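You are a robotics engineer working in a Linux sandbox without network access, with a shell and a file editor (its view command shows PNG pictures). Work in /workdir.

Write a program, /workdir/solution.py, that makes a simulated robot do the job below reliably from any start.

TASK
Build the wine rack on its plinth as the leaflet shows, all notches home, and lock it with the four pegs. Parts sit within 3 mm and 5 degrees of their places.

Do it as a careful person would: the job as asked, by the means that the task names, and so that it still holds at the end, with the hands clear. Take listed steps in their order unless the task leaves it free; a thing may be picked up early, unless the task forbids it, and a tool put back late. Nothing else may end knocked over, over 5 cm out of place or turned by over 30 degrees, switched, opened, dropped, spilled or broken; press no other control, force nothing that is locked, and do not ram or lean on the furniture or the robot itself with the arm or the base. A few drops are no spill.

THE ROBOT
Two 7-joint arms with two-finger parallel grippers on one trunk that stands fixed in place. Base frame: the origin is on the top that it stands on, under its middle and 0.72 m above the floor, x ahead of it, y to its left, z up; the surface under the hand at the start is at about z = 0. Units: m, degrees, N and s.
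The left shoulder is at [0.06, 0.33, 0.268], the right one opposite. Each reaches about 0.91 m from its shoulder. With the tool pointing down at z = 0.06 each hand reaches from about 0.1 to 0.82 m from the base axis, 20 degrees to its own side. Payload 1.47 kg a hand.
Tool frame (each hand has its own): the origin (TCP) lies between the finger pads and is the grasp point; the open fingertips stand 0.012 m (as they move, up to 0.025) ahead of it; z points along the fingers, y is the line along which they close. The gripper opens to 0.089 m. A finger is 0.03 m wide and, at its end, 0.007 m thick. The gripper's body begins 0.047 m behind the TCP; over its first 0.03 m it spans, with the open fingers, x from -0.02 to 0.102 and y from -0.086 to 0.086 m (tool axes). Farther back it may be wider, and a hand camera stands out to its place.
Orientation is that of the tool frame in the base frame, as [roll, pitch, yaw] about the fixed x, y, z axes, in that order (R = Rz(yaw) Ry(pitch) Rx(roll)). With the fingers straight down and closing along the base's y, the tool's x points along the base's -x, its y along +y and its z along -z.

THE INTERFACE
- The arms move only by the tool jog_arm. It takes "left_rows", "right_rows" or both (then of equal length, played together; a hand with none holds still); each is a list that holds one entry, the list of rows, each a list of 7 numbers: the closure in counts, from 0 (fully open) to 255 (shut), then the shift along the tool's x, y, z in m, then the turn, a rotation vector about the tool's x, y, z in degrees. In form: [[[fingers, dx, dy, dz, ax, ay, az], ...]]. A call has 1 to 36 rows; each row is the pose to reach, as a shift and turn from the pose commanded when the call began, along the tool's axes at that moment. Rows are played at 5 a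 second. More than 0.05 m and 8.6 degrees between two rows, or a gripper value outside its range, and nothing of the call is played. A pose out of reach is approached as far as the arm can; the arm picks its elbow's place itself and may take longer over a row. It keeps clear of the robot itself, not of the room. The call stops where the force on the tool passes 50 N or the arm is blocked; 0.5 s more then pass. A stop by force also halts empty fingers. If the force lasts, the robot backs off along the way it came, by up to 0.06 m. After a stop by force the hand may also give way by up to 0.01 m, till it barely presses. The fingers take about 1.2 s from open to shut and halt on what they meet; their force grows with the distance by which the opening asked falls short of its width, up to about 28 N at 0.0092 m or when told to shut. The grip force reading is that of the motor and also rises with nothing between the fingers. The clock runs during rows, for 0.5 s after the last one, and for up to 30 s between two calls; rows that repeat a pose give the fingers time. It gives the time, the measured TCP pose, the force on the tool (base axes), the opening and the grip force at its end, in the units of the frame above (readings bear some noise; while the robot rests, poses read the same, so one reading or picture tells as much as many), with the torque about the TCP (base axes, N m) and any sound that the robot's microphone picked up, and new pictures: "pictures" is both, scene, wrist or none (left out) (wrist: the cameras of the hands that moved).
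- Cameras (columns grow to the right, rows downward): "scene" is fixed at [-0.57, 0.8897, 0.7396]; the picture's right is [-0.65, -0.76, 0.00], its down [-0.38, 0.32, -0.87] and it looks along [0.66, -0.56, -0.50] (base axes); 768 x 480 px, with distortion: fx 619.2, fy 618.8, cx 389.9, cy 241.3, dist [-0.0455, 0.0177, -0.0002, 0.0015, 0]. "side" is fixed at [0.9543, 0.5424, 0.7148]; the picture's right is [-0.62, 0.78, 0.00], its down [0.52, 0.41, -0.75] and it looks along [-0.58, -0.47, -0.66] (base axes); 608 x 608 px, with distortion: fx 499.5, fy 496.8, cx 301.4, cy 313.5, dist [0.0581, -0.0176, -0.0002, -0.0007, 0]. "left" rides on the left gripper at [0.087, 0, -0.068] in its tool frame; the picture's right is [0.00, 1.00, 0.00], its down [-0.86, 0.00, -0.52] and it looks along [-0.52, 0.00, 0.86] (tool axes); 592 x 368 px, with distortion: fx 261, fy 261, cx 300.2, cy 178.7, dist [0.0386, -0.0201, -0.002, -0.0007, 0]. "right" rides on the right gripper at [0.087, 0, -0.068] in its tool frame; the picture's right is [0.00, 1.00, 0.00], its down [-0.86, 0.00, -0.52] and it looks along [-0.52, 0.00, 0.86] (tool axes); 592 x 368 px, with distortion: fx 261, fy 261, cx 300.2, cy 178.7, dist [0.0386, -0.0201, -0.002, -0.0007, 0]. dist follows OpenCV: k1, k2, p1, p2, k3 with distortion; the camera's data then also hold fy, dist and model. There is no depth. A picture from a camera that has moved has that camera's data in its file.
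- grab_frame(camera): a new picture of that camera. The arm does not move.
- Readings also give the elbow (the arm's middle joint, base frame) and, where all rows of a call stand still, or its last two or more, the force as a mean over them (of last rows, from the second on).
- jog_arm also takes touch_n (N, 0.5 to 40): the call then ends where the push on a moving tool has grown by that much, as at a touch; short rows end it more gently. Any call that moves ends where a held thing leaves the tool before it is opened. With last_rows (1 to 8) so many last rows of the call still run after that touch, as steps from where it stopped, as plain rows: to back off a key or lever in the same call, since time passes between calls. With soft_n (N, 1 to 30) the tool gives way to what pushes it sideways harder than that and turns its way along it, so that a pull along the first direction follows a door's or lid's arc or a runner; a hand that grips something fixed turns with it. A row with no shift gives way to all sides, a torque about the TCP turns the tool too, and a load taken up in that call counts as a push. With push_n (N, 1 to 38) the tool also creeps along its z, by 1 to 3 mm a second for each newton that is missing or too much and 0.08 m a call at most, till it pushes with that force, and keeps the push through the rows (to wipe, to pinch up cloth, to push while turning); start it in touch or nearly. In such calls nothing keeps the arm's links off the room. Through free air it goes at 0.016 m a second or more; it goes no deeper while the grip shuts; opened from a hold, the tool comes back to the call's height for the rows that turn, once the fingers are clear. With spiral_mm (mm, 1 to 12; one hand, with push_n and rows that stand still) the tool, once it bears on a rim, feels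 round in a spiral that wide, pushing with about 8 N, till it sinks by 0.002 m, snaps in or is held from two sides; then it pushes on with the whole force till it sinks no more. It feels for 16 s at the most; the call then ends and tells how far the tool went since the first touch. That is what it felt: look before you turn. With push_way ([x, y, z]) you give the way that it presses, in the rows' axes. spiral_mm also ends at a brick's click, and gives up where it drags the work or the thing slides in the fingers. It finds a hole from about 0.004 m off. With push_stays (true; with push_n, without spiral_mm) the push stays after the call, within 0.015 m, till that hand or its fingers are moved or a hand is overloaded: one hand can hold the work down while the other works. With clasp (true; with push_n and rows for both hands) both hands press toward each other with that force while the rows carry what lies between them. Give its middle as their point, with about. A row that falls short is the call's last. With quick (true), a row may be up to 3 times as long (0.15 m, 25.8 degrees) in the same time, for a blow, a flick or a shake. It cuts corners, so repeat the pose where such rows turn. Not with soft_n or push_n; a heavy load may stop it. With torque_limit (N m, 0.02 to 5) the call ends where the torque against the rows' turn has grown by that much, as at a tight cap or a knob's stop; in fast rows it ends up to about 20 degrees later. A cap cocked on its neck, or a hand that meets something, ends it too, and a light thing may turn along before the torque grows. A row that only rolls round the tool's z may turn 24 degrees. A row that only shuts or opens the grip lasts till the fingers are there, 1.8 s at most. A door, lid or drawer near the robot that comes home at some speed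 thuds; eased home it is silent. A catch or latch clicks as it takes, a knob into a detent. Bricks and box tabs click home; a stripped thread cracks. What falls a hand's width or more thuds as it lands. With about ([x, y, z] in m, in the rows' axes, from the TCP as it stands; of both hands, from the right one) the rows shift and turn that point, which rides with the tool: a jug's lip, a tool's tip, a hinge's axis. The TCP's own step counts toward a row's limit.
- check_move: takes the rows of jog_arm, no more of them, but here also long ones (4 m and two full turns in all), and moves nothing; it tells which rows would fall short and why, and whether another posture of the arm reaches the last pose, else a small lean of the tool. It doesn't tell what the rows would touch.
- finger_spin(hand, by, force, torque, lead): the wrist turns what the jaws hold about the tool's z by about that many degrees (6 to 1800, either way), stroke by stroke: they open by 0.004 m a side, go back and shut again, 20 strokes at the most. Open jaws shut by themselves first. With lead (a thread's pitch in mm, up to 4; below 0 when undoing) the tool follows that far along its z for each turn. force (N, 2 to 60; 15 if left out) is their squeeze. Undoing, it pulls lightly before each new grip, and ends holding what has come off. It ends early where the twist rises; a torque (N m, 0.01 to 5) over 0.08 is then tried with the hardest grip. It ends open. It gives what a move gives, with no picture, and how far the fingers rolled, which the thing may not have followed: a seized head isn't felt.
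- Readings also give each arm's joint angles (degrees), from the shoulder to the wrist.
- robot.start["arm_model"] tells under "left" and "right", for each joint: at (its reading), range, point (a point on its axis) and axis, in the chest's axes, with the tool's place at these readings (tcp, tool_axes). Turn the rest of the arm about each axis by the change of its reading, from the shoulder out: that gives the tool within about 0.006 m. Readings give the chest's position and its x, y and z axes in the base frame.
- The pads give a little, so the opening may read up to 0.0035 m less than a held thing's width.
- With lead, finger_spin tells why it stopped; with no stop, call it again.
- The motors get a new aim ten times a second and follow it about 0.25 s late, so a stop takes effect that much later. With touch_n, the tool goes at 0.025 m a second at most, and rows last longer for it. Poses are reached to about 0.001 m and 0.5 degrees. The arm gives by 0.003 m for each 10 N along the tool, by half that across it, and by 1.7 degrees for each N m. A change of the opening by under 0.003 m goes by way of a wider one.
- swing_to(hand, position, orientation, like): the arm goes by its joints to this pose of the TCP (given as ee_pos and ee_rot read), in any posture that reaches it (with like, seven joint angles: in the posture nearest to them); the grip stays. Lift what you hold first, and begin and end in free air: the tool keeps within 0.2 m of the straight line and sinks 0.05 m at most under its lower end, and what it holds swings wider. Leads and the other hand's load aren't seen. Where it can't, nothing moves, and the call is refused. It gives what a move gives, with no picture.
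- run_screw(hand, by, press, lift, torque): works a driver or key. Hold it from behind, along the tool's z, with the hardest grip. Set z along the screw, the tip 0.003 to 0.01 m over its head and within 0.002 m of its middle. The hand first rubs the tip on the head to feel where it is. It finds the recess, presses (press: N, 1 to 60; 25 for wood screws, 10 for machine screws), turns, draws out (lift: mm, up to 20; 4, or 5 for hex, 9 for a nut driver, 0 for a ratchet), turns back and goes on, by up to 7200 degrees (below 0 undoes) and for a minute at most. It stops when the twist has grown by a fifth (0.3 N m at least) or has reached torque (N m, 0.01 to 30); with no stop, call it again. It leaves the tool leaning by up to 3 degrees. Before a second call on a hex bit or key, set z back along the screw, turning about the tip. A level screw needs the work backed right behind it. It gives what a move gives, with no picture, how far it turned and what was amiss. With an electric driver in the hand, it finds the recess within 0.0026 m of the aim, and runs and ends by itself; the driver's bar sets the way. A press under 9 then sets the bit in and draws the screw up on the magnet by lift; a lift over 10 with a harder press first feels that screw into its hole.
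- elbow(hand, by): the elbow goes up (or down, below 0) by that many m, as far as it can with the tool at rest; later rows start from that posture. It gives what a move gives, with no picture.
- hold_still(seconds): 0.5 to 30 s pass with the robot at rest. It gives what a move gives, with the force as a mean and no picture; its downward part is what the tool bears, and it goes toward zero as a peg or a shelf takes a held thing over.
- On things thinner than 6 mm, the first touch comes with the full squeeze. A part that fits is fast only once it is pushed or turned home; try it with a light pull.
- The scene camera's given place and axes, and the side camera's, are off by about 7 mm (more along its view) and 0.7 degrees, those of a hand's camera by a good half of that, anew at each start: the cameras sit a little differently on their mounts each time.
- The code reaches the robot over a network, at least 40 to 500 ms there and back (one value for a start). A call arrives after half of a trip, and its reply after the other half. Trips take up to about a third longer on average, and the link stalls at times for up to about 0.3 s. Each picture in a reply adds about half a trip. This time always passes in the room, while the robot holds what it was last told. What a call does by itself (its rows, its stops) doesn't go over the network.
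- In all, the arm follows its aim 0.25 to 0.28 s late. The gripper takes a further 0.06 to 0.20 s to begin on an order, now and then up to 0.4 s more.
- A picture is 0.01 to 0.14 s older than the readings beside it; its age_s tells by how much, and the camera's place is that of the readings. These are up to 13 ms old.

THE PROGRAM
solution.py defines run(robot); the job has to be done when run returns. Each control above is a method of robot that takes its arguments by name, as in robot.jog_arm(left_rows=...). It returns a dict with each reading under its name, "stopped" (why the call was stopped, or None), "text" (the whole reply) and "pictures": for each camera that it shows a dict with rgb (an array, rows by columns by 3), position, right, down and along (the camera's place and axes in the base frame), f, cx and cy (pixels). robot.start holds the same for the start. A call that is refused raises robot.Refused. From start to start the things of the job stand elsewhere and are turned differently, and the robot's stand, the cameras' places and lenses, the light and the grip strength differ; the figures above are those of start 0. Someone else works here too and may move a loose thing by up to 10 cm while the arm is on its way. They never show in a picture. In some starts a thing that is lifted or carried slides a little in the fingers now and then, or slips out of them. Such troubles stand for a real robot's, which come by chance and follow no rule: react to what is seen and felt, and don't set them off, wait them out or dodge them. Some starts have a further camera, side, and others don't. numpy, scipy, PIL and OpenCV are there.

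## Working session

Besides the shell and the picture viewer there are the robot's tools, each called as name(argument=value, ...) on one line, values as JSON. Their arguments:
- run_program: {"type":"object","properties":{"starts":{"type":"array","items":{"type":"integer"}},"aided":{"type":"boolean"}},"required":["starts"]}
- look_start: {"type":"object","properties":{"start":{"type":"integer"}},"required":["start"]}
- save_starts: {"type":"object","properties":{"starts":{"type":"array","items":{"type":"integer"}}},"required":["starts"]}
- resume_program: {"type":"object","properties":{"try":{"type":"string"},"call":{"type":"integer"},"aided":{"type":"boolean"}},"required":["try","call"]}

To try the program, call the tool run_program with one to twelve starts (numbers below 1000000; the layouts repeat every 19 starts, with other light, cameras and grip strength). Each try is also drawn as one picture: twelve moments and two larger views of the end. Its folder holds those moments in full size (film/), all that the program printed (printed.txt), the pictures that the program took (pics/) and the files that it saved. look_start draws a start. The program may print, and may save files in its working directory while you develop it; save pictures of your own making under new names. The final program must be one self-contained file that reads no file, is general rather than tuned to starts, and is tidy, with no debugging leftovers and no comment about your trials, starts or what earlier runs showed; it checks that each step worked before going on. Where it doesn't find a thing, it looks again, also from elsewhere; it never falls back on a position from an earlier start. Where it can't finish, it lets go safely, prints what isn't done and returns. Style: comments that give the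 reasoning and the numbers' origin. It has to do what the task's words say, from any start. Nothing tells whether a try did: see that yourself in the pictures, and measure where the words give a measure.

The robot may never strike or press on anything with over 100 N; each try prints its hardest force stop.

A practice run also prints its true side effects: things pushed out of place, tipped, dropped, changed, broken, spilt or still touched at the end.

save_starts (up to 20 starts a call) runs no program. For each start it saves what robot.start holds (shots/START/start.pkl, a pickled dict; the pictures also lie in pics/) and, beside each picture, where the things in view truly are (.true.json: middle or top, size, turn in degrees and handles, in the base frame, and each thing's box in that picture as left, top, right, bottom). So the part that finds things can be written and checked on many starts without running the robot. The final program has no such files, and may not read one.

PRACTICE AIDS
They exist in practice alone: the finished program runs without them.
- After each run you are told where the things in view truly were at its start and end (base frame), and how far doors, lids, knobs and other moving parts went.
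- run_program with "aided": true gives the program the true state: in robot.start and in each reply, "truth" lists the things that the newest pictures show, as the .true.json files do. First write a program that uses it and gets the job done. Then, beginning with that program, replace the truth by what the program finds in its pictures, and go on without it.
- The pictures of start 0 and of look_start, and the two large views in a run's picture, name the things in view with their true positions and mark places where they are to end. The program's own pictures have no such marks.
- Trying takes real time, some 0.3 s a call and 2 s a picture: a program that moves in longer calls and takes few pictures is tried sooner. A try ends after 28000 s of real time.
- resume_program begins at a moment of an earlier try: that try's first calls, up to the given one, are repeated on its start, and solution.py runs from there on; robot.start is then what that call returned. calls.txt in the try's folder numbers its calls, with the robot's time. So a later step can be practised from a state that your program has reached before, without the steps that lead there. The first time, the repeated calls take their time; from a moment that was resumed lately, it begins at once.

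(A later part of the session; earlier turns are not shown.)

```bash
cd /workdir && cat src/50_sight.py src/55_find.py
```

```text
# ---------------------------------------------------------------- pictures

# Each material as a chain of (log R/G, log G/B, log G), from lit to shaded, less the same three for the table top.
# Taken against the table, they hold for any colour cast and exposure.
COLOURS = {
    "table": [(-0.04, -0.01, 0.4), (0, 0, 0), (0.01, 0.01, -0.45), (0.02, 0.05, -0.9), (0.03, 0.08, -1.4)],
    "yellow": [(-0.09, 0.14, 0.65), (-0.03, 0.22, 0.42), (0.07, 0.26, 0.2), (0.12, 0.30, -0.2), (0.15, 0.37, -0.5),
               (0.20, 0.45, -0.9), (0.26, 0.50, -1.4)],
    "red": [(0.30, 0.06, 0.05), (0.42, 0.16, -0.35), (0.52, 0.26, -0.9), (0.58, 0.34, -1.3), (0.67, 0.25, -1.9),
            (0.72, 0.12, -2.4)],
    "brown": [(0.09, -0.05, -0.55), (0.17, 0.02, -0.85), (0.25, 0.12, -1.2), (0.32, 0.22, -1.6), (0.30, 0.12, -2.3)],
    "grey": [(-0.22, -0.24, -0.3), (-0.20, -0.22, -0.8), (-0.15, -0.17, -1.3), (-0.06, -0.08, -2.0)],
    "white": [(-0.20, -0.22, 0.75), (-0.14, -0.14, 0.45), (-0.12, -0.10, 0.0)],
    "green": [(-0.46, -0.04, 0.1), (-0.50, 0.10, -0.6), (-0.45, 0.10, -1.3), (-0.19, 0.15, -0.9), (-0.19, 0.15, -0.4)],
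}
TONE_LOW, TONE_STEP, TONE_COUNT = np.array([-0.7, -0.45, -2.8]), np.array([0.025, 0.025, 0.15]), (64, 48, 26)


def colour_tables():
    """For each material, how likely each cell of the tone space is to show it."""
    spread = np.array([0.035, 0.04, 0.22])
    cells = (np.indices(TONE_COUNT).reshape(3, -1).T * TONE_STEP + TONE_LOW) / spread
    far = []
    for chain in COLOURS.values():
        chain, least = np.array(chain) / spread, np.inf
        for a, b in zip(chain, chain[1:]):
            along = np.clip((cells - a) @ (b - a) / ((b - a) @ (b - a)), 0, 1)
            least = np.minimum(least, np.linalg.norm(cells - a - along[:, None] * (b - a), axis=1))
        far.append(least)
    likely = np.exp(-1.5 * np.array(far))
    return dict(zip(COLOURS, (likely / (likely.sum(0) + math.exp(-9))).astype(np.float32)))


COLOUR_TABLES = colour_tables()
# Brightness and two differences of hue. These count double at an edge, since shadows make none.
OPPOSED = np.array([(1 / 3, 1 / 3, 1 / 3), (0.82, -0.82, 0), (0.47, 0.47, -0.94)], np.float32).T


def tones(rgb):
    r, g, b = np.moveaxis(np.log(rgb.astype(np.float32) + 6), -1, 0)  # 6 counts tame the grain in the dark
    return np.stack([r - g, g - b, g], -1)


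def sample(image, pixels):
    """The image's values at pixel positions of any array shape."""
    flat_pixels = pixels.reshape(-1, 2).astype(np.float32)
    padded = np.zeros((-(-len(flat_pixels) // 512) * 512 or 512, 2), np.float32)
    padded[:len(flat_pixels)] = flat_pixels
    values = cv2.remap(image, padded.reshape(-1, 512, 2), None, cv2.INTER_LINEAR)
    return values.reshape(len(padded), -1)[:len(flat_pixels)].reshape(pixels.shape[:-1] + image.shape[2:])


def box_corners(boxes):
    return np.stack([boxes[:, (0, 1, 2), pick] for pick in itertools.product((0, 1), repeat=3)], 1)


class Camera:
    """What is learnt about a hand's camera: its given place on the hand, how far it is off that, the table's tone."""

    def __init__(self):
        self.given, self.error, self.known, self.table = [], np.eye(4), False, None

    @property
    def mount(self):
        """The tool's reading is noisier than the camera's, so their relation is averaged over all pictures."""
        first = self.given[0]
        return first @ twist(np.mean([untwist(inverse(first) @ t) for t in self.given], 0))

    def learn_table(self, views):
        """The table's tone is the commonest one near that of pale wood under warm light."""
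        found = np.vstack([tones(view.smooth[:230:4, ::4] / 256).reshape(-1, 3) for view in views])
        found = found[found[:, 2] > 3.9]
        centre = np.array([0.23, 0.29])
        for window in (0.14, 0.11, 0.08, 0.06, 0.05, 0.04, 0.04):
            near = np.linalg.norm(found[:, :2] - centre, axis=1) < window
            if near.sum() > 50:
                centre = np.median(found[near, :2], axis=0)
                self.table = np.median(found[near], axis=0)
        if self.table is None:
            raise Trouble("no table top in the pictures")


class View:
    """A picture from a hand's camera, with a mask for the robot's own parts in it."""

    def __init__(self, picture, camera, tool, gap, balls):
        self.camera = camera
        self.given = pose(picture["position"], np.array([picture[k] for k in ("right", "down", "along")]).T)
        camera.given.append(inverse(tool) @ self.given)
        self.tool = self.given @ inverse(camera.mount)
        self.focal = np.array([picture["f"], picture.get("fy", picture["f"])])
        self.centre, self.dist = np.array([picture["cx"], picture["cy"]]), picture.get("dist", [0] * 5)
        self.smooth = cv2.GaussianBlur(picture["rgb"].astype(np.uint16) * 256, (0, 0), 0.7)
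        self._cells = None
        self.clear = np.zeros(self.smooth.shape[:2], np.uint8)
        self.clear[2:-2, 2:-2] = 1
        self.blot_boxes(self.clear, self.tool, finger_boxes(gap), 0.0015 if camera.known else 0.006)
        pixels, depth = self.project(balls[:, :3])
        for pixel, along, ball in zip(pixels, depth, balls):
            if along > ball[3] and pixel[0] > -1e4:  # toward the picture's edge a ball is drawn out to an ellipse
                stretch = np.linalg.norm(ball[:3] - self.eye) / along
                radius = (ball[3] + 0.004) * self.focal[0] / along * stretch ** 0.7
                cv2.circle(self.clear, tuple(int(v) for v in pixel), int(radius), 0, -1)

    @property
    def pose(self):
        return self.given @ self.camera.error

    @property
    def eye(self):
        return self.pose[:3, 3]

    def project(self, points, where=None):
        """Pixels and depths of points (in the frame of `where`, if given); behind the camera, far off the picture."""
        local = apply(inverse(self.pose) if where is None else inverse(self.pose) @ where, points)
        depth = local[..., 2]
        x, y = local[..., 0] / np.maximum(depth, 1e-3), local[..., 1] / np.maximum(depth, 1e-3)
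        k1, k2, p1, p2, k3 = self.dist
        r2 = np.minimum(x * x + y * y, 2.2)  # the lens model holds no farther than the picture's corners
        bend = 1 + r2 * (k1 + r2 * (k2 + r2 * k3))
        pixels = np.stack([x * bend + 2 * p1 * x * y + p2 * (r2 + 2 * x * x),
                           y * bend + p1 * (r2 + 2 * y * y) + 2 * p2 * x * y], -1) * self.focal + self.centre
        pixels[depth < 0.01] = -1e5
        return pixels, depth

    def blot_boxes(self, mask, where, boxes, margin, above=-np.inf):
        """Clears the mask where boxes show, or only what of them is above a height."""
        corners = apply(where, box_corners(boxes + (-margin, margin)))
        pixels, depth = self.project(np.maximum(corners[corners[..., 2].max(1) > above], (-np.inf, -np.inf, above)))
        for corners, front in zip(pixels, depth > 0.01):
            if front.sum() > 2:
                cv2.fillConvexPoly(mask, cv2.convexHull(np.clip(corners[front], -5000, 5000).round().astype(np.int32)), 0)

    def mask_without(self, bodies, margin, above=-np.inf):
        mask = self.clear.copy()
        for body in bodies:
            self.blot_boxes(mask, body.pose, body.shape.boxes, margin, above)
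        return mask

    def colour(self, name, pixels=None):
        """How likely the given pixels, or all, are to show a material."""
        if self._cells is None:
            cells = np.round((tones(self.smooth / 256) - self.camera.table - TONE_LOW) / TONE_STEP).astype(np.int32)
            self._cells = np.ravel_multi_index(np.moveaxis(cells, -1, 0), TONE_COUNT, mode="clip").astype(np.int32)
        if pixels is None:
            return COLOUR_TABLES[name].take(self._cells)
        column, row = np.moveaxis(pixels + 0.5, -1, 0).astype(np.int32)
        return COLOUR_TABLES[name].take(self._cells.take(row * self._cells.shape[1] + column, mode="clip"))

    def lit(self, name):
        """The same, weighted toward the bright top faces, which alone lie at one height in all pictures."""
        top = {"yellow": 0.35, "red": -0.3, "brown": -0.7}.get(name)
        if top is None:
            return self.colour(name)
        green = self.smooth[..., 1].astype(np.float32) / 256 + 6
        return self.colour(name) * np.minimum(green / math.exp(self.camera.table[2] + top), 1.1)


# ---------------------------------------------------------------- fitting shapes to the edges in pictures

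def crosses(eye, points, boxes):
    """Whether the line from an eye to each point (n, 3) goes through each box (m, 3, 2), as (m, n).

    Eye and points may also be given once for each box."""
    enter, leave = 0.0, 1.0
    for axis in range(3):
        start = np.reshape(eye[..., axis], (-1, 1))
        scale = 1 / (points[..., axis] - start + 1e-12)
        a, b = (boxes[:, axis, :1] - start) * scale, (boxes[:, axis, 1:] - start) * scale
        enter, leave = np.maximum(enter, np.minimum(a, b)), np.minimum(leave, np.maximum(a, b))
    return enter < leave


def in_sight(view, body, points, bodies):
    """Which points on a body the view shows: inside its mask and behind nothing."""
    seen = sample(view.clear, view.project(points, body.pose)[0]) > 0
    if seen.any():
        blockers = [body] + [b for b in bodies if b is not body]
        poses = np.array([b.pose for b in blockers])
        ends = apply(body.pose, points[seen])
        line = np.vstack([view.eye, ends + 0.002 * unit(view.eye - ends)])  # stops short of the body's own skin
        local = (line - poses[:, None, :3, 3]) @ poses[:, :3, :3]
        near = crosses(local[:, 0], local[:, 1:], np.array([b.shape.bounds for b in blockers]))
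        hidden = np.zeros(len(ends), bool)
        for i in np.flatnonzero(near.any(1)):
            boxes = blockers[i].shape.boxes + np.array([0.0004, -0.0004]) * (i == 0)
            hidden[near[i]] |= crosses(local[i, 0], local[i, 1:][near[i]], boxes).any(0)
        seen[seen] = ~hidden
    return seen


class Outline:
    """The edges of one body that one view should show, and what the picture shows across them."""

    def __init__(self, view, body, bodies, leader=None):
        self.view, self.body, self.leader = view, body, leader or body
        eye = apply(inverse(body.pose), view.eye)
        marks = body.shape.marks_from(eye)
        facing = (unit(eye - marks[:, :3])[:, None] * marks[:, 6:].reshape(-1, 2, 3)).sum(2)
        keep = ~((facing > 0) & (facing < 0.12)).any(1)  # the two edges of a face seen that flat blur into one
        keep[keep] = in_sight(view, body, marks[keep, :3], bodies)
        self.marks, facing = marks[keep], facing[keep]
        self.crease = (facing > 0).all(1)
        normals = self.marks[:, 6:].reshape(-1, 2, 3)
        rise = normals @ body.pose[2, :3]
        # The face that counts is the one in sight, or of two the upper one, which is the brighter.
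        first = np.where(self.crease, rise[:, 0] >= rise[:, 1], facing[:, 0] > 0)[:, None]
        face, rest = np.where(first, normals[:, 0], normals[:, 1]), np.where(first, normals[:, 1], normals[:, 0])
        self.off_face = unit(rest - face * (rest * face).sum(1, keepdims=True))
        self.shaded = self.crease & (abs(rise[:, 0] - rise[:, 1]) > 0.6)

    def measure(self, reach):
        """Looks `reach` pixels to both sides of each mark and keeps the three best edges there."""
        view, where, points = self.view, self.body.pose, self.marks[:, :3]
        pixels, ahead, outside = view.project(np.array([points, points + 1e-4 * self.marks[:, 3:6],
                                                        points + 1e-4 * self.off_face]), where)[0]
        normal = unit((ahead - pixels)[:, ::-1] * (1, -1))
        normal *= np.where(((outside - pixels) * normal).sum(1) < 0, -1, 1)[:, None]
        steps = np.arange(-2 * reach - 4, 2 * reach + 5) / 2
        across = pixels[:, None] + steps[:, None] * normal[:, None]
        rgb = sample(view.smooth, across).astype(np.float32)
        slope = (rgb[:, 4:-2] - rgb[:, 2:-4]) / (rgb[..., 1].mean(1)[:, None, None] + 20 * 256) @ OPPOSED
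        strength = np.sqrt(np.einsum("nsc,nsc->ns", slope, slope))
        left, middle, right = strength[:, :-2], strength[:, 1:-1], strength[:, 2:]
        offsets = steps[4:-4] + 0.25 * np.clip((right - left) / np.maximum(2 * middle - left - right, 1e-6), -1, 1)
        own, clear = view.colour(self.body.shape.colour, across), sample(view.clear, across) > 0
        inner, outer = own[:, :-8], own[:, 8:]
        fitting = np.where(self.crease[:, None], np.minimum(inner, outer), inner * (1 - 0.5 * outer))
        weights = (middle >= left) & (middle > right) & clear[:, :-8] & clear[:, 8:]
        weights = weights * middle ** 2 / (middle ** 2 + 0.06 ** 2) * (0.15 + 0.85 * fitting)
        weights *= np.where(self.shaded[:, None] & (slope[:, 1:-1, 0] > 0), 0.2, 1)
        best = np.argsort(-weights, axis=1)[:, :3]
        self.offsets, self.weights = np.take_along_axis(offsets, best, 1), np.take_along_axis(weights, best, 1)
        # How each mark moves along its normal with a twist of the body that leads it, and with one of the camera.
        relation, points = inverse(view.pose) @ self.leader.pose, apply(inverse(self.leader.pose) @ where, points)
        local = apply(relation, points)
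        pull = np.c_[normal, -(normal * local[:, :2]).sum(1) / local[:, 2]] * view.focal[0] / local[:, 2:]
        on_body = pull @ relation[:3, :3]
        self.rows = np.c_[on_body, np.cross(points, on_body), -pull, -np.cross(local, pull)]

    def wanted(self, motion, blur):
        """How far each mark should move after a motion of body and camera, and how sure that is."""
        share = self.weights * np.exp(-0.5 * ((self.offsets - (self.rows @ motion)[:, None]) / blur) ** 2)
        total = share.sum(1)
        return (share * self.offsets).sum(1) / (total + 1e-9), total / (total + 0.15)


def play(along, across, up, roll, pitch, yaw):
    """How far a pose may be off, in mm and degrees about its own axes, as weights for a fit."""
    return 1 / np.r_[np.array([along, across, up]) / 1000, np.radians([roll, pitch, yaw])] ** 2


def fit(priors, views, bodies, reach=6, cameras=False):
    """Moves bodies, and with `cameras` the cameras' mounts too, till their edges lie on those in the views.

    `priors` gives each body a pose that it is drawn to and the weights of that pull. Marks take all edges within
    reach into account at first and then ever fewer. Returns for each body the share of its marks that found an
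    edge, and their number."""
    free = list(priors) + list({view.camera: None for view in views})
    pulls = list(priors.values()) + [(np.eye(4), play(4, 4, 4, 0.4, 0.4, 0.4))] * (len(free) - len(priors))
    size = 6 * len(free) if cameras else 6 * len(priors)
    members = [(b, b) for b in priors] + [(b, b.base) for b in bodies if b.base in priors]
    outlines = []
    for stage, near in enumerate((reach, max(3, reach // 2), 3)):
        if stage < 2:
            outlines = [o for o in (Outline(v, b, bodies, leader) for b, leader in members for v in views) if len(o.marks) > 3]
        slots = [np.r_[np.arange(6) + 6 * free.index(o.leader), np.arange(6) + 6 * free.index(o.view.camera)] for o in outlines]
        for outline in outlines:
            outline.measure(near)
        now = [thing.pose if thing in priors else thing.error for thing in free]
        off = np.concatenate([untwist(inverse(t) @ home) for t, (home, _) in zip(now, pulls)])
        weights = np.concatenate([w for _, w in pulls])
        motion = np.zeros(6 * len(free))
        for blur in np.geomspace(0.6 * near if stage < 2 else 1.0, 0.8 if stage < 2 else 0.6, 7 if stage < 2 else 3):
            normal, target = np.diag(weights), weights * off
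            for outline, slot in zip(outlines, slots):
                wanted, sure = outline.wanted(motion[slot], blur)
                weighted = outline.rows.T * sure / (1 + blur ** 2)
                normal[np.ix_(slot, slot)] += weighted @ outline.rows
                target[slot] += weighted @ wanted
            motion[:size] = np.linalg.solve(normal[:size, :size], target[:size])
        for thing, step in zip(free, motion.reshape(-1, 6)):
            if thing in priors:
                thing.pose = thing.pose @ twist(step)
            else:
                thing.error = thing.error @ twist(step)
    found = {body: [] for body in priors}
    for outline, slot in zip(outlines, slots):
        found[outline.leader].extend(outline.wanted(motion[slot], 0.7)[1])
    return {body: (float(np.mean(sure)) if sure else 0.0, len(sure)) for body, sure in found.items()}


# ---------------------------------------------------------------- finding things from scratch

class Map:
    """Level slices through a box of the room, on which the pictures are laid and averaged.

    What really lies at a slice's height falls on the same place in all pictures; all else is smeared."""

    UNSEEN = 0.3

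    def __init__(self, frame, half, cell):
        self.cell, self.shape = cell, tuple(8 * math.ceil(h / cell / 4) for h in half[::-1])
        self.frame = frame @ shift(*((1 - np.array(self.shape[::-1])) * cell / 2))
        rows, columns = np.indices(np.array(self.shape) // 8 + 2) * 8 - 4.5
        self.coarse = np.stack([columns * cell, rows * cell, 0 * rows], -1)

    def slice(self, views, images, masks, z, unseen=UNSEEN):
        total, count = np.full(self.shape, 0.3 * unseen, np.float32), np.full(self.shape, 0.3, np.float32)
        for view, image, mask in zip(views, images, masks):
            pixels = view.project(self.coarse + z * Z, self.frame)[0].astype(np.float32)
            pixels = np.ascontiguousarray(cv2.resize(pixels, None, fx=8, fy=8)[8:-8, 8:-8])
            seen = cv2.remap(mask, pixels, None, cv2.INTER_NEAREST)
            total += seen * cv2.remap(image, pixels, None, cv2.INTER_LINEAR)
            count += seen
        return total / count

    def place(self, row, column, yaw=0.0):
        return self.frame @ flat(column * self.cell, row * self.cell, 0, yaw)


def rim_probes(shape, stance, cell):
    """Pairs of points just inside and outside a thing's rim as seen from above, at the height of its top there."""
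    if shape is LEAFLET:  # its rim is that of the slanted board
        rim = [(s * 0.2115, h, s, 0) for s in (-1, 1) for h in np.linspace(0.02, 0.285, 10)]
        rim += [(x, 0.1525 + s * 0.1525, 0, s) for s in (-1, 1) for x in np.linspace(-0.19, 0.19, 12)]
        points, outward = np.moveaxis(np.reshape(rim, (-1, 2, 2)) @ np.array([X, LEAFLET_UP]), 1, 0)
        return points - 0.012 * outward, points + 0.018 * outward
    corners = apply(stance, box_corners(shape.boxes))
    lows, highs = corners.min(1), corners.max(1)
    low, high = lows.min(0)[:2], highs.max(0)[:2]
    inner, outer = [], []
    for axis, side in itertools.product((0, 1), (-1, 1)):
        length = (high - low)[1 - axis]
        for along in np.linspace(-1, 1, round(math.sqrt(length / 0.0004))) * (length / 2 - 1.6 * cell):
            point, out = (low + high) / 2, side * np.eye(2)[axis]
            point[1 - axis] += along
            point += out * ((high - low) / 2 - 1.6 * cell)
            under = ((lows[:, :2] <= point) & (point <= highs[:, :2])).all(1)
            if under.any():
                inner.append((*point, highs[under, 2].max()))
                outer.append((*(point + out * 3.8 * cell), highs[under, 2].max()))
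    return np.array(inner), np.array(outer)


def candidates(shape, views, frame, half, known, stance=np.eye(4), count=12):
    """The likeliest poses of a thing within a rectangle, best first, with their scores (1 would be perfect)."""
    cell = {LEAFLET: 0.006, PLINTH: 0.005, **{holder: 0.004 for holder in HOLDERS}}.get(shape, 0.0025)
    inner, outer = rim_probes(shape, stance, cell)
    middle = apply(stance, shape.middle) * (1, 1, 0)
    probes = np.vstack([inner, outer]) - middle
    span = np.linalg.norm(probes[:, :2], axis=1).max()
    area = Map(frame, np.array(half) + span + 2 * cell, cell)
    raised = 0.003 * (shape in LAYERS)  # a part stands on the table or 6 mm higher, in a holder
    heights, level = np.unique(np.round((probes[:, 2] + raised) / (3 * cell)) * 3 * cell, return_inverse=True)
    images, masks = [v.lit(shape.colour) for v in views], [v.mask_without(known, 0.001) for v in views]
    volume = np.array([area.slice(views, images, masks, z) for z in heights])
    likely = volume[np.unique(level[:len(inner)])].max(0) > (0.25 if shape in HOLDERS else 0.35)
    border = math.ceil(span / cell) + 1
    rows, columns = np.array(np.nonzero(likely[border:-border, border:-border])) + border
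    starts, values = rows * area.shape[1] + columns, volume.ravel()
    best, best_yaw = np.zeros(len(rows)), np.zeros(len(rows))
    for yaw in np.arange(0, 360 if shape is LEAFLET or stance[2, 2] < 0.5 else 180, math.degrees(2.4 * cell / span)):
        steps = np.round(apply(turn(Z, yaw), probes)[:, :2] / cell).astype(int)
        steps = (level * area.shape[0] + steps[:, 1]) * area.shape[1] + steps[:, 0]
        hopeful = np.flatnonzero(values.take(starts[:, None] + steps[:len(inner):6]).mean(1) > 0.3)
        found = values.take(starts[hopeful, None] + steps)
        score = found[:, :len(inner)].mean(1) - found[:, len(inner):].mean(1)
        better = hopeful[score > best[hopeful]]
        best[better], best_yaw[better] = score[score > best[hopeful]], yaw
    out = []
    while len(out) < count and len(best) and best.max() > 0.15:
        i = best.argmax()
        where = area.place(rows[i], columns[i], best_yaw[i])
        out.append((shift(z=raised) @ where @ shift(*-middle) @ stance, best[i]))
        local = apply(turn(Z, -best_yaw[i]), np.c_[columns - columns[i], rows - rows[i], 0 * rows] * cell)
        best[(abs(local[:, :2]) < abs(probes[:, :2]).max(0)).all(1)] = 0
    return out


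def find_bench(views):
    """The rectangle that holds the most table top and the least green or floor, turned so that green lies where
    the partition and the wall are."""
    area = Map(shift(0.45, 0, 0), (1.4, 1.4), 0.01)
    masks = [v.clear for v in views]
    green = area.slice(views, [v.colour("green") for v in views], masks, 0, 0)
    top = area.slice(views, [sum(v.colour(c) for c in ("table", "yellow", "red")) for v in views], masks, 0, 0)
    size, best = area.shape[0], (0, None)
    for yaw in range(0, 180, 2):
        turned = cv2.getRotationMatrix2D(((size - 1) / 2,) * 2, yaw, 1)
        sums = cv2.blur(cv2.warpAffine(top - 3 * green, turned, (size, size)), (131, 79))  # half the floor is pale
        _, score, _, at = cv2.minMaxLoc(sums)
        if score > best[0]:
            column, row = cv2.invertAffineTransform(turned) @ (*at, 1)
            best = score, area.place(row, column, yaw)
    if best[0] < 0.25:
        return None
    beyond = np.array([(x, 0.44, 0) for x in np.linspace(-0.6, 0.6, 25)] + [(0.72, y, 0) for y in np.linspace(-0.35, 0.35, 15)])
    return max((best[1], best[1] @ turn(Z, 180)),
               key=lambda t: sample(green, apply(inverse(area.frame) @ t, beyond)[:, :2] / area.cell).mean())


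def peg_candidates(views, frame, half, known):
    """Pegs may lie, lean or stand, so a head is sought first, as a yellow ball, and then the shaft's way from it."""
    area = Map(frame, np.array(half) + 0.02, 0.0025)
    images, heights = [v.colour("yellow") for v in views], np.arange(0.009, 0.056, 0.007)
    # A yellow thing, or the leaflet's drawing of one, misleads from any height; others hide only what is lower.
    alike = [b for b in known if b.shape.colour == "yellow" or b.shape is LEAFLET]
    masks = [v.mask_without(alike, 0.002) & [v.mask_without(known, 0, z + 0.002) for z in heights] for v in views]
    radius = np.hypot(*np.mgrid[-7:8, -7:8]) * area.cell
    disc, ring = radius < 0.0075, (radius > 0.0125) & (radius < 0.0175)
    kernel = (disc / disc.sum() - ring / ring.sum()).astype(np.float32)
    heads = np.array([cv2.filter2D(area.slice(views, images, level, z, 0.1), -1, kernel)
                      for z, level in zip(heights, zip(*masks))])
    score = heads.max(0)
    peaks = np.argwhere((score > 0.25) & (score == cv2.dilate(score, np.ones((9, 9)))))
    ways = np.array([(math.cos(a) * math.cos(b), math.sin(a) * math.cos(b), math.sin(b))
                     for b in np.radians(np.arange(-88, 30, 8)) for a in np.arange(0, 6.28, 0.12 / math.cos(b))])
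    out = []
    for row, column in sorted(peaks, key=lambda at: -score[tuple(at)])[:16]:
        head = apply(area.place(row, column), heights[heads[:, row, column].argmax()] * Z)
        if any(body.distance(head[None])[0] < 0.002 for body in known):
            continue
        shafts = head + ways[:, None] * np.linspace(0.014, 0.042, 8)[:, None]
        total, count, level = 0.0, 0.6, abs(shafts[..., 2:] - heights).argmin(-1)
        for view, image, mask in zip(views, images, masks):
            pixels, (middle, depth) = view.project(shafts)[0], view.project(head[None])
            seen = mask.take(np.ravel_multi_index((level, *np.moveaxis(pixels + 0.5, -1, 0)[::-1].astype(int)), mask.shape, "clip"))
            seen = seen * (np.linalg.norm(pixels - middle, axis=-1) > 0.011 * view.focal[0] / depth)
            total, count = total + seen * sample(image, pixels), count + seen
        merit = (total / count).mean(1) - 20 * np.maximum(-0.002 - shafts[:, -1, 2], 0)  # no tip under the table
        for body in known:
            if body.distance(head[None])[0] < 0.045:
                inside = body.distance(shafts).min(1) < -0.003
                standing = (ways[:, 2] < -0.99) * (body.shape is BLOCK)  # in a hole of the block, with its shaft unseen
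                merit = np.where(inside, 0.6 * standing, merit)
        way = ways[merit.argmax()]
        across = unit(np.cross(Z, way))
        where = pose(head + 0.0065 * way, np.c_[across, np.cross(-way, across), -way])
        out.append((where, min(merit.max(), score[row, column])))
    return sorted(out, key=lambda item: -item[1])
```

```bash
cd /workdir && cat src/60_watch.py src/70_plan.py
```

```text
# ---------------------------------------------------------------- looking about

FLAT = play(15, 15, 0.2, 0.1, 0.1, 5)  # a thing that lies flat on the table
PROPPED = play(10, 10, 3, 1.5, 2.5, 4)  # a part, which may rest on a holder with one end
ANYHOW = play(5, 5, 5, 15, 15, 1)
KIT = {LEAFLET: 1, PLINTH: 1, PANEL: 4, RAIL: 6, RUNNER: 2, BAR: 2, BLOCK: 1, **dict.fromkeys(HOLDERS, 1), PEG: 4}


def freedom(shape):
    return ANYHOW if shape is PEG else PROPPED if shape in LAYERS else FLAT


class Watcher(Mover):
    """Takes pictures with the hands' cameras and keeps the list of bodies true to them."""

    def __init__(self, robot):
        super().__init__(robot)
        self.cameras = {h: Camera() for h in HANDS}
        self.views = []  # those taken since a thing was last moved
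        self.bench = None

    def all(self, shape):
        return [body for body in self.bodies if body.shape is shape]

    def look(self, hand):
        picture = self.robot.grab_frame(camera=hand)["pictures"][hand]
        behind_wrist = (self.arm_balls[hand][1] < 4).sum()
        balls = np.vstack([self.fixed, self.balls_now(other(hand)), self.balls_now(hand)[:behind_wrist]])
        view = View(picture, self.cameras[hand], self.tool(hand), self.gap(hand), balls)
        self.views.append(view)
        for holder, load in self.held.items():
            if load:
                load[0].pose = (view.tool if holder == hand else self.tool(holder)) @ load[1]
        return view

    def visible(self):
        return [body for body in self.bodies if body.shape in KIT]

    def viewpoints(self, hand, point, distance, roll, tilts, skip):
        """Postures with a free sight on a point, which then lies 10 degrees over the picture's middle, clear of
        the fingers. `roll` turns the picture; at zero its top is away from the shoulder."""
        mount, arm = self.cameras[hand].mount, self.arms[hand]
        lean = math.degrees(math.asin(-mount[0, 2])) - 10
        outward = math.degrees(math.atan2(*(point - arm.shoulder)[1::-1]))
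        for tilt in tilts:
            for bearing, more in itertools.product((0, 50, -50, 100, -100) if tilt else (0,), (0, 40, -40, 80, -80, 180)):
                slant = turn(Z, outward + bearing) @ turn(Y, -tilt) @ turn(Z, roll + more - bearing)
                tool = slant @ DOWN @ turn(Y, lean)
                eye = point + distance * slant[:3, 2]
                tool[:3, 3] = eye - tool[:3, :3] @ mount[:3, 3]
                q = arm.posture(tool)
                if q is None or abs(q[4]) > 100 or self.clearance(hand, q, load=self.held[hand])[0] < 0.025:
                    continue
                line = np.linspace(eye, point, 16)[:-2]
                gaps = [body.distance(line).min() for body in self.bodies if body.shape.colour and body not in skip]
                if min(*gaps, between_balls(line[None], np.zeros(len(line)), self.fixed)[0]) > 0.008:
                    yield q, np.c_[line[::4], np.linspace(0.05, 0.4 * distance, 4)]

    def look_at(self, point, distance, roll=0, tilts=(0, 20, 35, 50), hands=None, skip=()):
        """A view of a point from about that far, by the nearer hand if it can; None if there is no way."""
        for hand in hands or sorted(HANDS, key=lambda h: np.linalg.norm(point - self.arms[h].shoulder)):
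            for q, sight in itertools.islice(self.viewpoints(hand, point, distance, roll, tilts, skip), 3):
                try:
                    self.go(hand, q, sight=sight)
                except Trouble:
                    continue
                return self.look(hand)
        return None

    # ---- the first survey

    def find_room(self):
        """Finds the bench, and with it the wall. Till then the hands only rise and turn where they are."""
        for hand in HANDS:
            self.slide(hand, max(0.42 - self.tool(hand)[2, 3], 0.01) * Z, gap=OPEN, pace=0.04)
        for lean in (0, -25):  # the second round looks farther out
            for hand in HANDS:
                centre, arm = self.tool(hand)[:3, 3], self.arms[hand]
                postures = [arm.posture(flat(*centre, yaw) @ DOWN @ turn(Y, lean), self.joints(hand)) for yaw in (180, 90, -90, 0)]
                postures = sorted((q for q in postures if q is not None), key=lambda q: q[6] * -np.sign(self.joints(hand)[6]))
                for q in postures:
                    if self.clearance(hand, self.steps(self.joints(hand), q), idle=True).min() > 0.01:
                        self._swing(hand, self.joints(hand), q)
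                        self.look(hand)
            for camera in self.cameras.values():
                camera.learn_table([view for view in self.views if view.camera is camera] or self.views)
            where = find_bench(self.views)
            if where is not None:
                self.bench = Body(BENCH, where)
                fit({self.bench: (where, FLAT)}, self.views, [], 12)
                self.bodies.append(self.bench)
                return
        raise Trouble("the bench was not found")

    def scan(self, number):
        """Pictures of the whole bench from about 0.42 m; each round takes them from other places and sides."""
        step = (0, 0.08, -0.08)[number % 3]
        spots = [apply(self.bench.pose, (x + step, y * (-1) ** i + step / 2, 0))
                 for i, x in enumerate((-0.46, -0.16, 0.14, 0.44)) for y in (-0.19, 0.13)]
        for i, spot in enumerate(spots):
            self.look_at(spot, 0.44, (60, -60, 150)[(i + number) % (3 if number else 2)])

    def adopt(self, shape, views, frame, half, stances=(np.eye(4),)):
        """Adds the things of a kind that are still missing, as far as the views show them within a rectangle."""
        known = [b for b in self.lying_about() if shape is PEG or b.shape not in HOLDERS]
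        if shape is PEG:
            found = peg_candidates(views, frame, half, known)
        else:
            found = [c for stance in stances for c in candidates(shape, views, frame, half, known, stance, KIT[shape] + 2)]
        if shape is HOLDERS[2] and self.all(PANEL):  # the panels hide most of their holder, so it is sought under them
            middle = np.mean([panel.middle for panel in self.all(PANEL)], 0)
            found.append((flat(*middle[:2], 0, yaw_of(self.all(PANEL)[0].pose) + 90), 0.3))
        # Real things score 0.45 or more and 0.6 of their marks find an edge; holders are dark and mostly covered.
        least_score, least_share = (0.2, 0.35) if shape in HOLDERS + (LEAFLET,) else (0.35, 0.58 if shape is PEG else 0.45)
        for where, score in sorted(found, key=lambda c: -c[1]):
            if len(self.all(shape)) >= KIT[shape] or score < least_score:
                break
            body = Body(shape, where)
            if self.overlaps(body):
                continue
            first = shape is PLINTH and not any(camera.known for camera in self.cameras.values())
            share, count = fit({body: (where, freedom(shape))}, views, known, 5 if shape in LAYERS else 9, first)[body]
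            self.note("found", body, score, share, count)
            if share > least_share and count >= 30 and not self.overlaps(body):
                self.bodies.append(body)

    def note(self, *what):
        pass

    def overlaps(self, body):
        """Whether the core of a body lies inside one that it could be mistaken for."""
        core = apply(body.pose, body.shape.balls[:, :3] if body.shape in LAYERS + (PEG,) else body.shape.boxes.mean(2))
        return any(b.distance(core).min() < (0 if b.shape is PEG else -0.002) for b in self.lying_about()
                   if b is not body and (b.shape.colour == "grey") == (body.shape.colour == "grey"))

    def lying_about(self):
        """The things on the bench that are in neither hand."""
        return [b for b in self.bodies if b.shape in KIT and not any(h and h[0] is b for h in self.held.values())]

    def settle(self, views):
        """Fits all things and both cameras' mounts together."""
        seen = [b for b in self.bodies if b.shape.colour]
        priors = {b: (flat(*b.pose[:2, 3], 0, yaw_of(b.pose)) if freedom(b.shape) is FLAT else b.pose, freedom(b.shape)) for b in seen}
        return fit(priors, views, seen, 5, cameras=True)

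    def survey(self):
        """Finds every thing of the job. Till then the arms keep above the tallest there could be."""
        unseen = Body(Shape("unseen", None, [], [(0.215, 2, -2, 2, -1, 0.275), (-2, 2, -2, 2, -1, 0.12)]), np.eye(4))
        self.bodies.append(unseen)
        self.find_room()
        for number in range(3):
            self.scan(number)
            for shape, count in KIT.items():
                if len(self.all(shape)) < count:
                    self.adopt(shape, self.views, self.bench.pose, (0.65, 0.39))
                    if shape in (PLINTH, BLOCK) and self.all(PLINTH):
                        self.settle(self.views)
            missing = [shape.name for shape, count in KIT.items() if len(self.all(shape)) < count and shape.colour != "grey"]
            if not missing:
                break
        if not self.all(LEAFLET) or not self.all(PLINTH):
            raise Trouble("not found: " + ", ".join(missing))
        self.bodies.remove(unseen)
        # The mounts' turn and shift can only be told apart with near pictures too, taken from opposite sides.
        plinth = self.all(PLINTH)[0]
        for hand in HANDS:
            ends = [apply(plinth.pose, (s * 0.12, 0, PLINTH_TOP)) for s in (-1, 1)]
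            end = min(ends, key=lambda point: np.linalg.norm(point - self.arms[hand].shoulder))
            for roll, tilts in ((80, (0, 20, 35, 50)), (-100, (0, 20, 35, 50)), (180, (35, 50))):
                self.look_at(end, 0.21, roll, tilts, [hand])
        self.settle(self.views)
        for camera in self.cameras.values():
            camera.known = True


# ---------------------------------------------------------------- how to take a thing and where to put it

# `before` and `after` are the tool's pose in the thing's frame before and after the fingers have shut: a thing that
# is gripped askew turns into line with the pads. `gap` is the opening to come with.
Grip = collections.namedtuple("Grip", "cost before after gap")
Pick = collections.namedtuple("Pick", "hand body grip approach back lift rise")
Put = collections.namedtuple("Put", "target postures gap")

PAD = 0.015  # half a finger's width
# How high over a part's lower side the fingertips stay: over the table, and for a runner over its 7 mm groove.
TIP_HEIGHT = {RAIL: 0.005, RUNNER: 0.010, BAR: 0.007, PANEL: 0.073}


def sind(degrees):
    return math.sin(math.radians(degrees))


def cosd(degrees):
    return math.cos(math.radians(degrees))


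@functools.lru_cache(None)
def board_grips(shape, raised):
    """Grips from above on a standing part, the best first.

    Pitch, along the part, lengthens the reach for nothing. Roll does so too, but tips the part toward the hand,
    for which there is little room between the lugs of a holder (`raised`)."""
    places = {0: 0, 0.0445: 1.5, 0.0891: 3, 0.125: 7} if shape is RAIL else {0: 0, 0.016: 0.7, 0.032: 2, 0.048: 6}
    rolls = (0,) if shape is PANEL else (0, 6, 12) if raised else (0, 10, 18, 26, 34)
    grips = []
    for x, roll, pitch, flip, gap in itertools.product(
            {s * x for x in places for s in (-1, 1)}, {s * r for r in rolls for s in (-1, 1)},
            (0, 12, 24, 36, 48, -12, -24, -36), (0, 180), (0.030, 0.023, 0.019)):
        top = shape.boxes[abs(shape.boxes[:, 0].mean(1) - x) <= np.ptp(shape.boxes[:, 0], axis=1) / 2, 2, 1].max()
        opening = gap + 0.02 * abs(sind(roll))
        tips = max(TIP_HEIGHT[shape], top - 0.033, 0.003 + (opening / 2 + 0.007) * abs(sind(roll))) + PAD * abs(sind(pitch))
        if top - tips < 0.011:
            continue
        pivot = flat(x, 0, (top + tips) / 2, flip)
        hold = shift(z=(tips - top) / 2) @ DOWN @ turn(Y, pitch) @ shift(z=-tip_ahead(THICK))
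        cost = places[abs(x)] + (abs(pitch) / 18) ** 1.5 + (pitch < 0) + abs(roll) / 3 + ((0.030 - gap) / 0.006) ** 2
        grips.append(Grip(cost + 0.15 / (top - tips) * 0.2, pivot @ turn(X, roll) @ hold, pivot @ hold, opening))
    return sorted(grips, key=lambda grip: grip.cost)


def peg_grips(peg):
    """Grips across a peg's head, the best first.

    The lowest corner of the pads goes up to 6.5 mm below the head's middle, which is 8.5 mm over the table, and the
    head into the middle of the pads' width at that height. For the sake of reach or room the pads may close askew,
    on the head's two rims. That is firm enough to carry the peg to a better place."""
    axis, head = peg.pose[:3, 2], apply(peg.pose, 0.006 * Z)
    lying, heading, to_peg = axis[2] < 0.6, math.degrees(math.atan2(axis[1], axis[0])), inverse(peg.pose)
    grips = []
    for yaw, roll in itertools.product(range(0, 360, 12), (0, 7, -7, 13, -13) if lying else (0, 12, -12, 24, -24)):
        frame = flat(*head, heading + yaw) @ turn(X, roll) @ DOWN
        skew = abs(math.degrees(math.asin(frame[:3, 1] @ axis)))
        if skew > (50 if lying else 6):
            continue
        for pitch, gap in itertools.product((0, 12, 24, 36, 48, -12, -24), (0.034, 0.027)):
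            deepest = min(0.0065, 0.007 - lying * (gap / 2 + 0.007) * abs(sind(roll)))
            for depth in (deepest, deepest - 0.0025):
                if depth > 0.002:
                    inward = min(depth / math.tan(2 * math.radians(max(abs(pitch), 1))), PAD)
                    side = np.sign(pitch)
                    tool = frame @ shift(-side * inward, 0, depth) @ turn(Y, pitch) @ shift(side * PAD, 0, -tip_ahead(0.018))
                    cost = (abs(pitch) / 15) ** 1.5 + abs(roll) / 7 + (skew > 6) * (4 + skew / 6) + 2 * (gap < 0.03)
                    grips.append(Grip(cost + 0.02 / depth - 3, to_peg @ tool, to_peg @ tool, gap))
    return sorted(grips, key=lambda grip: grip.cost)


def layer_slots(layer):
    """The two places of a layer in the plinth's frame. Each joint takes up the depth of two notches."""
    z = GROOVE_FLOOR + sum(shape.high[2] - 2 * NOTCH_DEPTH for shape in LAYERS[:layer])
    return [flat(0, s * SIDE_SPAN, z, 0) if LAYERS[layer] is RAIL else flat(s * RAIL_SPAN, 0, z, 90) for s in (-1, 1)]


PEG_SLOTS = [slot @ shift(s * SIDE_SPAN, 0, BAR.high[2]) for slot in layer_slots(len(LAYERS) - 1) for s in (-1, 1)]
PEG_RELEASE = 0.016  # a peg is let go this far short of home, when it is through the bar and stands by itself


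class Planner(Watcher):
    """Finds grips and postures for taking a thing and putting it somewhere."""

    def snug(self, hand, tools, gap, near=None, skip=()):
        """Postures for tool poses close to things, or None if the arm doesn't reach or the hand doesn't fit.

        All balls are grown by about a quarter, which leaves 1 mm at the pads and 14 mm at the arm."""
        balls, arm = hand_balls(gap), self.arms[hand]
        wrists = apply_all(tools, -arm.length * Z[None])[:, 0]
        if np.linalg.norm(wrists - arm.shoulder, axis=1).max() > 0.72:  # 0.645 of arm and 0.076 of the wrist's crank
            return None
        centres, radii = apply_all(tools, balls[:, :3]), balls[:, 3] * 1.27
        if self.gaps(centres, radii, skip).min() < 0 or between_balls(centres, radii, self.fixed).min() < 0:
            return None
        for first in sorted(arm.postures(tools[0]), key=lambda q: abs(q[4]) if near is None else abs(q - near).sum())[:2]:
            postures = self.line_postures(hand, tools, first)
            if postures is not None and self.clearance(hand, postures, gap, skip=skip, grow=1.27).min() >= 0:
                return postures
        return None

    def plan_pick(self, hand, body, grip):
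        """Comes in along the fingers, and lifts till the thing is clear of its neighbours."""
        at, load = body.pose @ grip.before, (body, inverse(grip.after))
        if self.snug(hand, [at], grip.gap) is None:
            return None
        for back in (0.075, 0.11, 0.15):
            approach = self.snug(hand, [at @ shift(z=-d) for d in np.linspace(0, back, round(back / 0.018) + 1)], grip.gap)
            if approach is None:
                return None
            if self.clearance(hand, approach[-1], grip.gap)[0] > 0.02:
                break
        else:
            return None
        outline = apply(body.pose, body.shape.balls[:, :3])
        tops = [apply(b.pose, box_corners(b.shape.boxes))[..., 2].max() for b in self.bodies
                if b is not body and b.base is None and b.shape in KIT and b.shape is not LEAFLET and b.distance(outline).min() < 0.05]
        height = max([0.02] + tops) + 0.035 - outline[:, 2].min()
        around = [body] + [b for b in self.all(BLOCK) if body.shape is PEG]  # a peg may stand in a hole of the block
        inward = unit((self.arms[hand].shoulder - at[:3, 3]) * (1, 1, 0))
        for rise in (height * Z, height * Z + 0.02 * inward, height * Z - 0.02 * inward, 0.6 * height * Z,
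                     0.01 * Z - back * at[:3, 2]):
            tools = [shift(*(rise * share)) @ at for share in np.linspace(0, 1, 6)]
            lift = self.snug(hand, tools[1:], THICK, approach[0], [body])
            if lift is None:
                continue
            carried = self.gaps(apply_all([t @ load[1] for t in tools[1:]], body.shape.balls[:, :3]), body.shape.balls[:, 3], around)
            if carried.min() > -0.003 and self.clearance(hand, lift[-1], THICK, load)[0] > 0.015:
                return Pick(hand, body, grip, approach[::-1], back, lift, rise)
        return None

    def plan_put(self, hand, load, target, above, near=None):
        """Comes straight down from `above`, opens and leaves along the fingers."""
        body, in_hand = load
        at, width = target @ inverse(in_hand), 2 * PEG_RADIUS if body.shape is PEG else THICK
        down = self.snug(hand, [shift(z=z) @ at for z in (0, above / 2, above)], width, near, [body])
        if down is None or self.clearance(hand, down[-1], width, load)[0] < 0.008:
            return None
        for gap in (width + 0.016, width + 0.008):
            away = self.snug(hand, [at @ shift(z=-d) for d in (0, 0.03, 0.06)], gap, down[0], [body])
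            if away is not None:
                return Put(target, np.vstack([down[::-1], away]), gap)
        return None

    def best_put(self, hand, load, targets, above):
        """Of several places, or turns of one, the one with the most upright hand and the least contorted arm."""
        puts = [put for put in (self.plan_put(hand, load, target, above) for target in targets) if put]
        return min(puts, key=lambda put: strain(put.postures[0]), default=None)

    def picks(self, bodies, hands=HANDS):
        """All ways to take one of some things, the best grips first."""
        options = []
        for body in bodies:
            grips = peg_grips(body) if body.shape is PEG else board_grips(body.shape, body.pose[2, 3] > 0.0045)
            options += [(hand, body, grip) for hand in hands for grip in grips]
        return sorted(options, key=lambda option: option[2].cost)

    def plan_move(self, bodies, targets, above, hands=HANDS, worst=np.inf):
        """The easiest pick of one of the things with which one of the targets can be reached, and that put; or None."""
        puts, best = {}, None
        for hand, body, grip in self.picks(bodies, hands):
            if grip.cost > worst:
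                break
            key = hand, grip.after.round(4).tobytes()
            pick = puts.get(key, True) and self.plan_pick(hand, body, grip)
            if pick and key not in puts:
                puts[key] = self.best_put(hand, (body, inverse(grip.after)), targets, above)
            if pick and puts[key]:
                cost = grip.cost + strain(pick.approach[-1]) + strain(puts[key].postures[0])
                if best is None or cost < best[0]:
                    best, worst = (cost, pick, puts[key]), min(worst, cost - 0.5)
        return best and best[1:]


def strain(q):
    """How awkward a posture is: elbow stretched or folded, forearm rolled, wrist straight, last joint near its end."""
    return max(45 - q[3], q[3] - 150, 0) / 10 + abs(q[4]) / 90 + max(35 - abs(q[5]), 0) / 15 + max(abs(q[6]) - 140, 0) / 20
```

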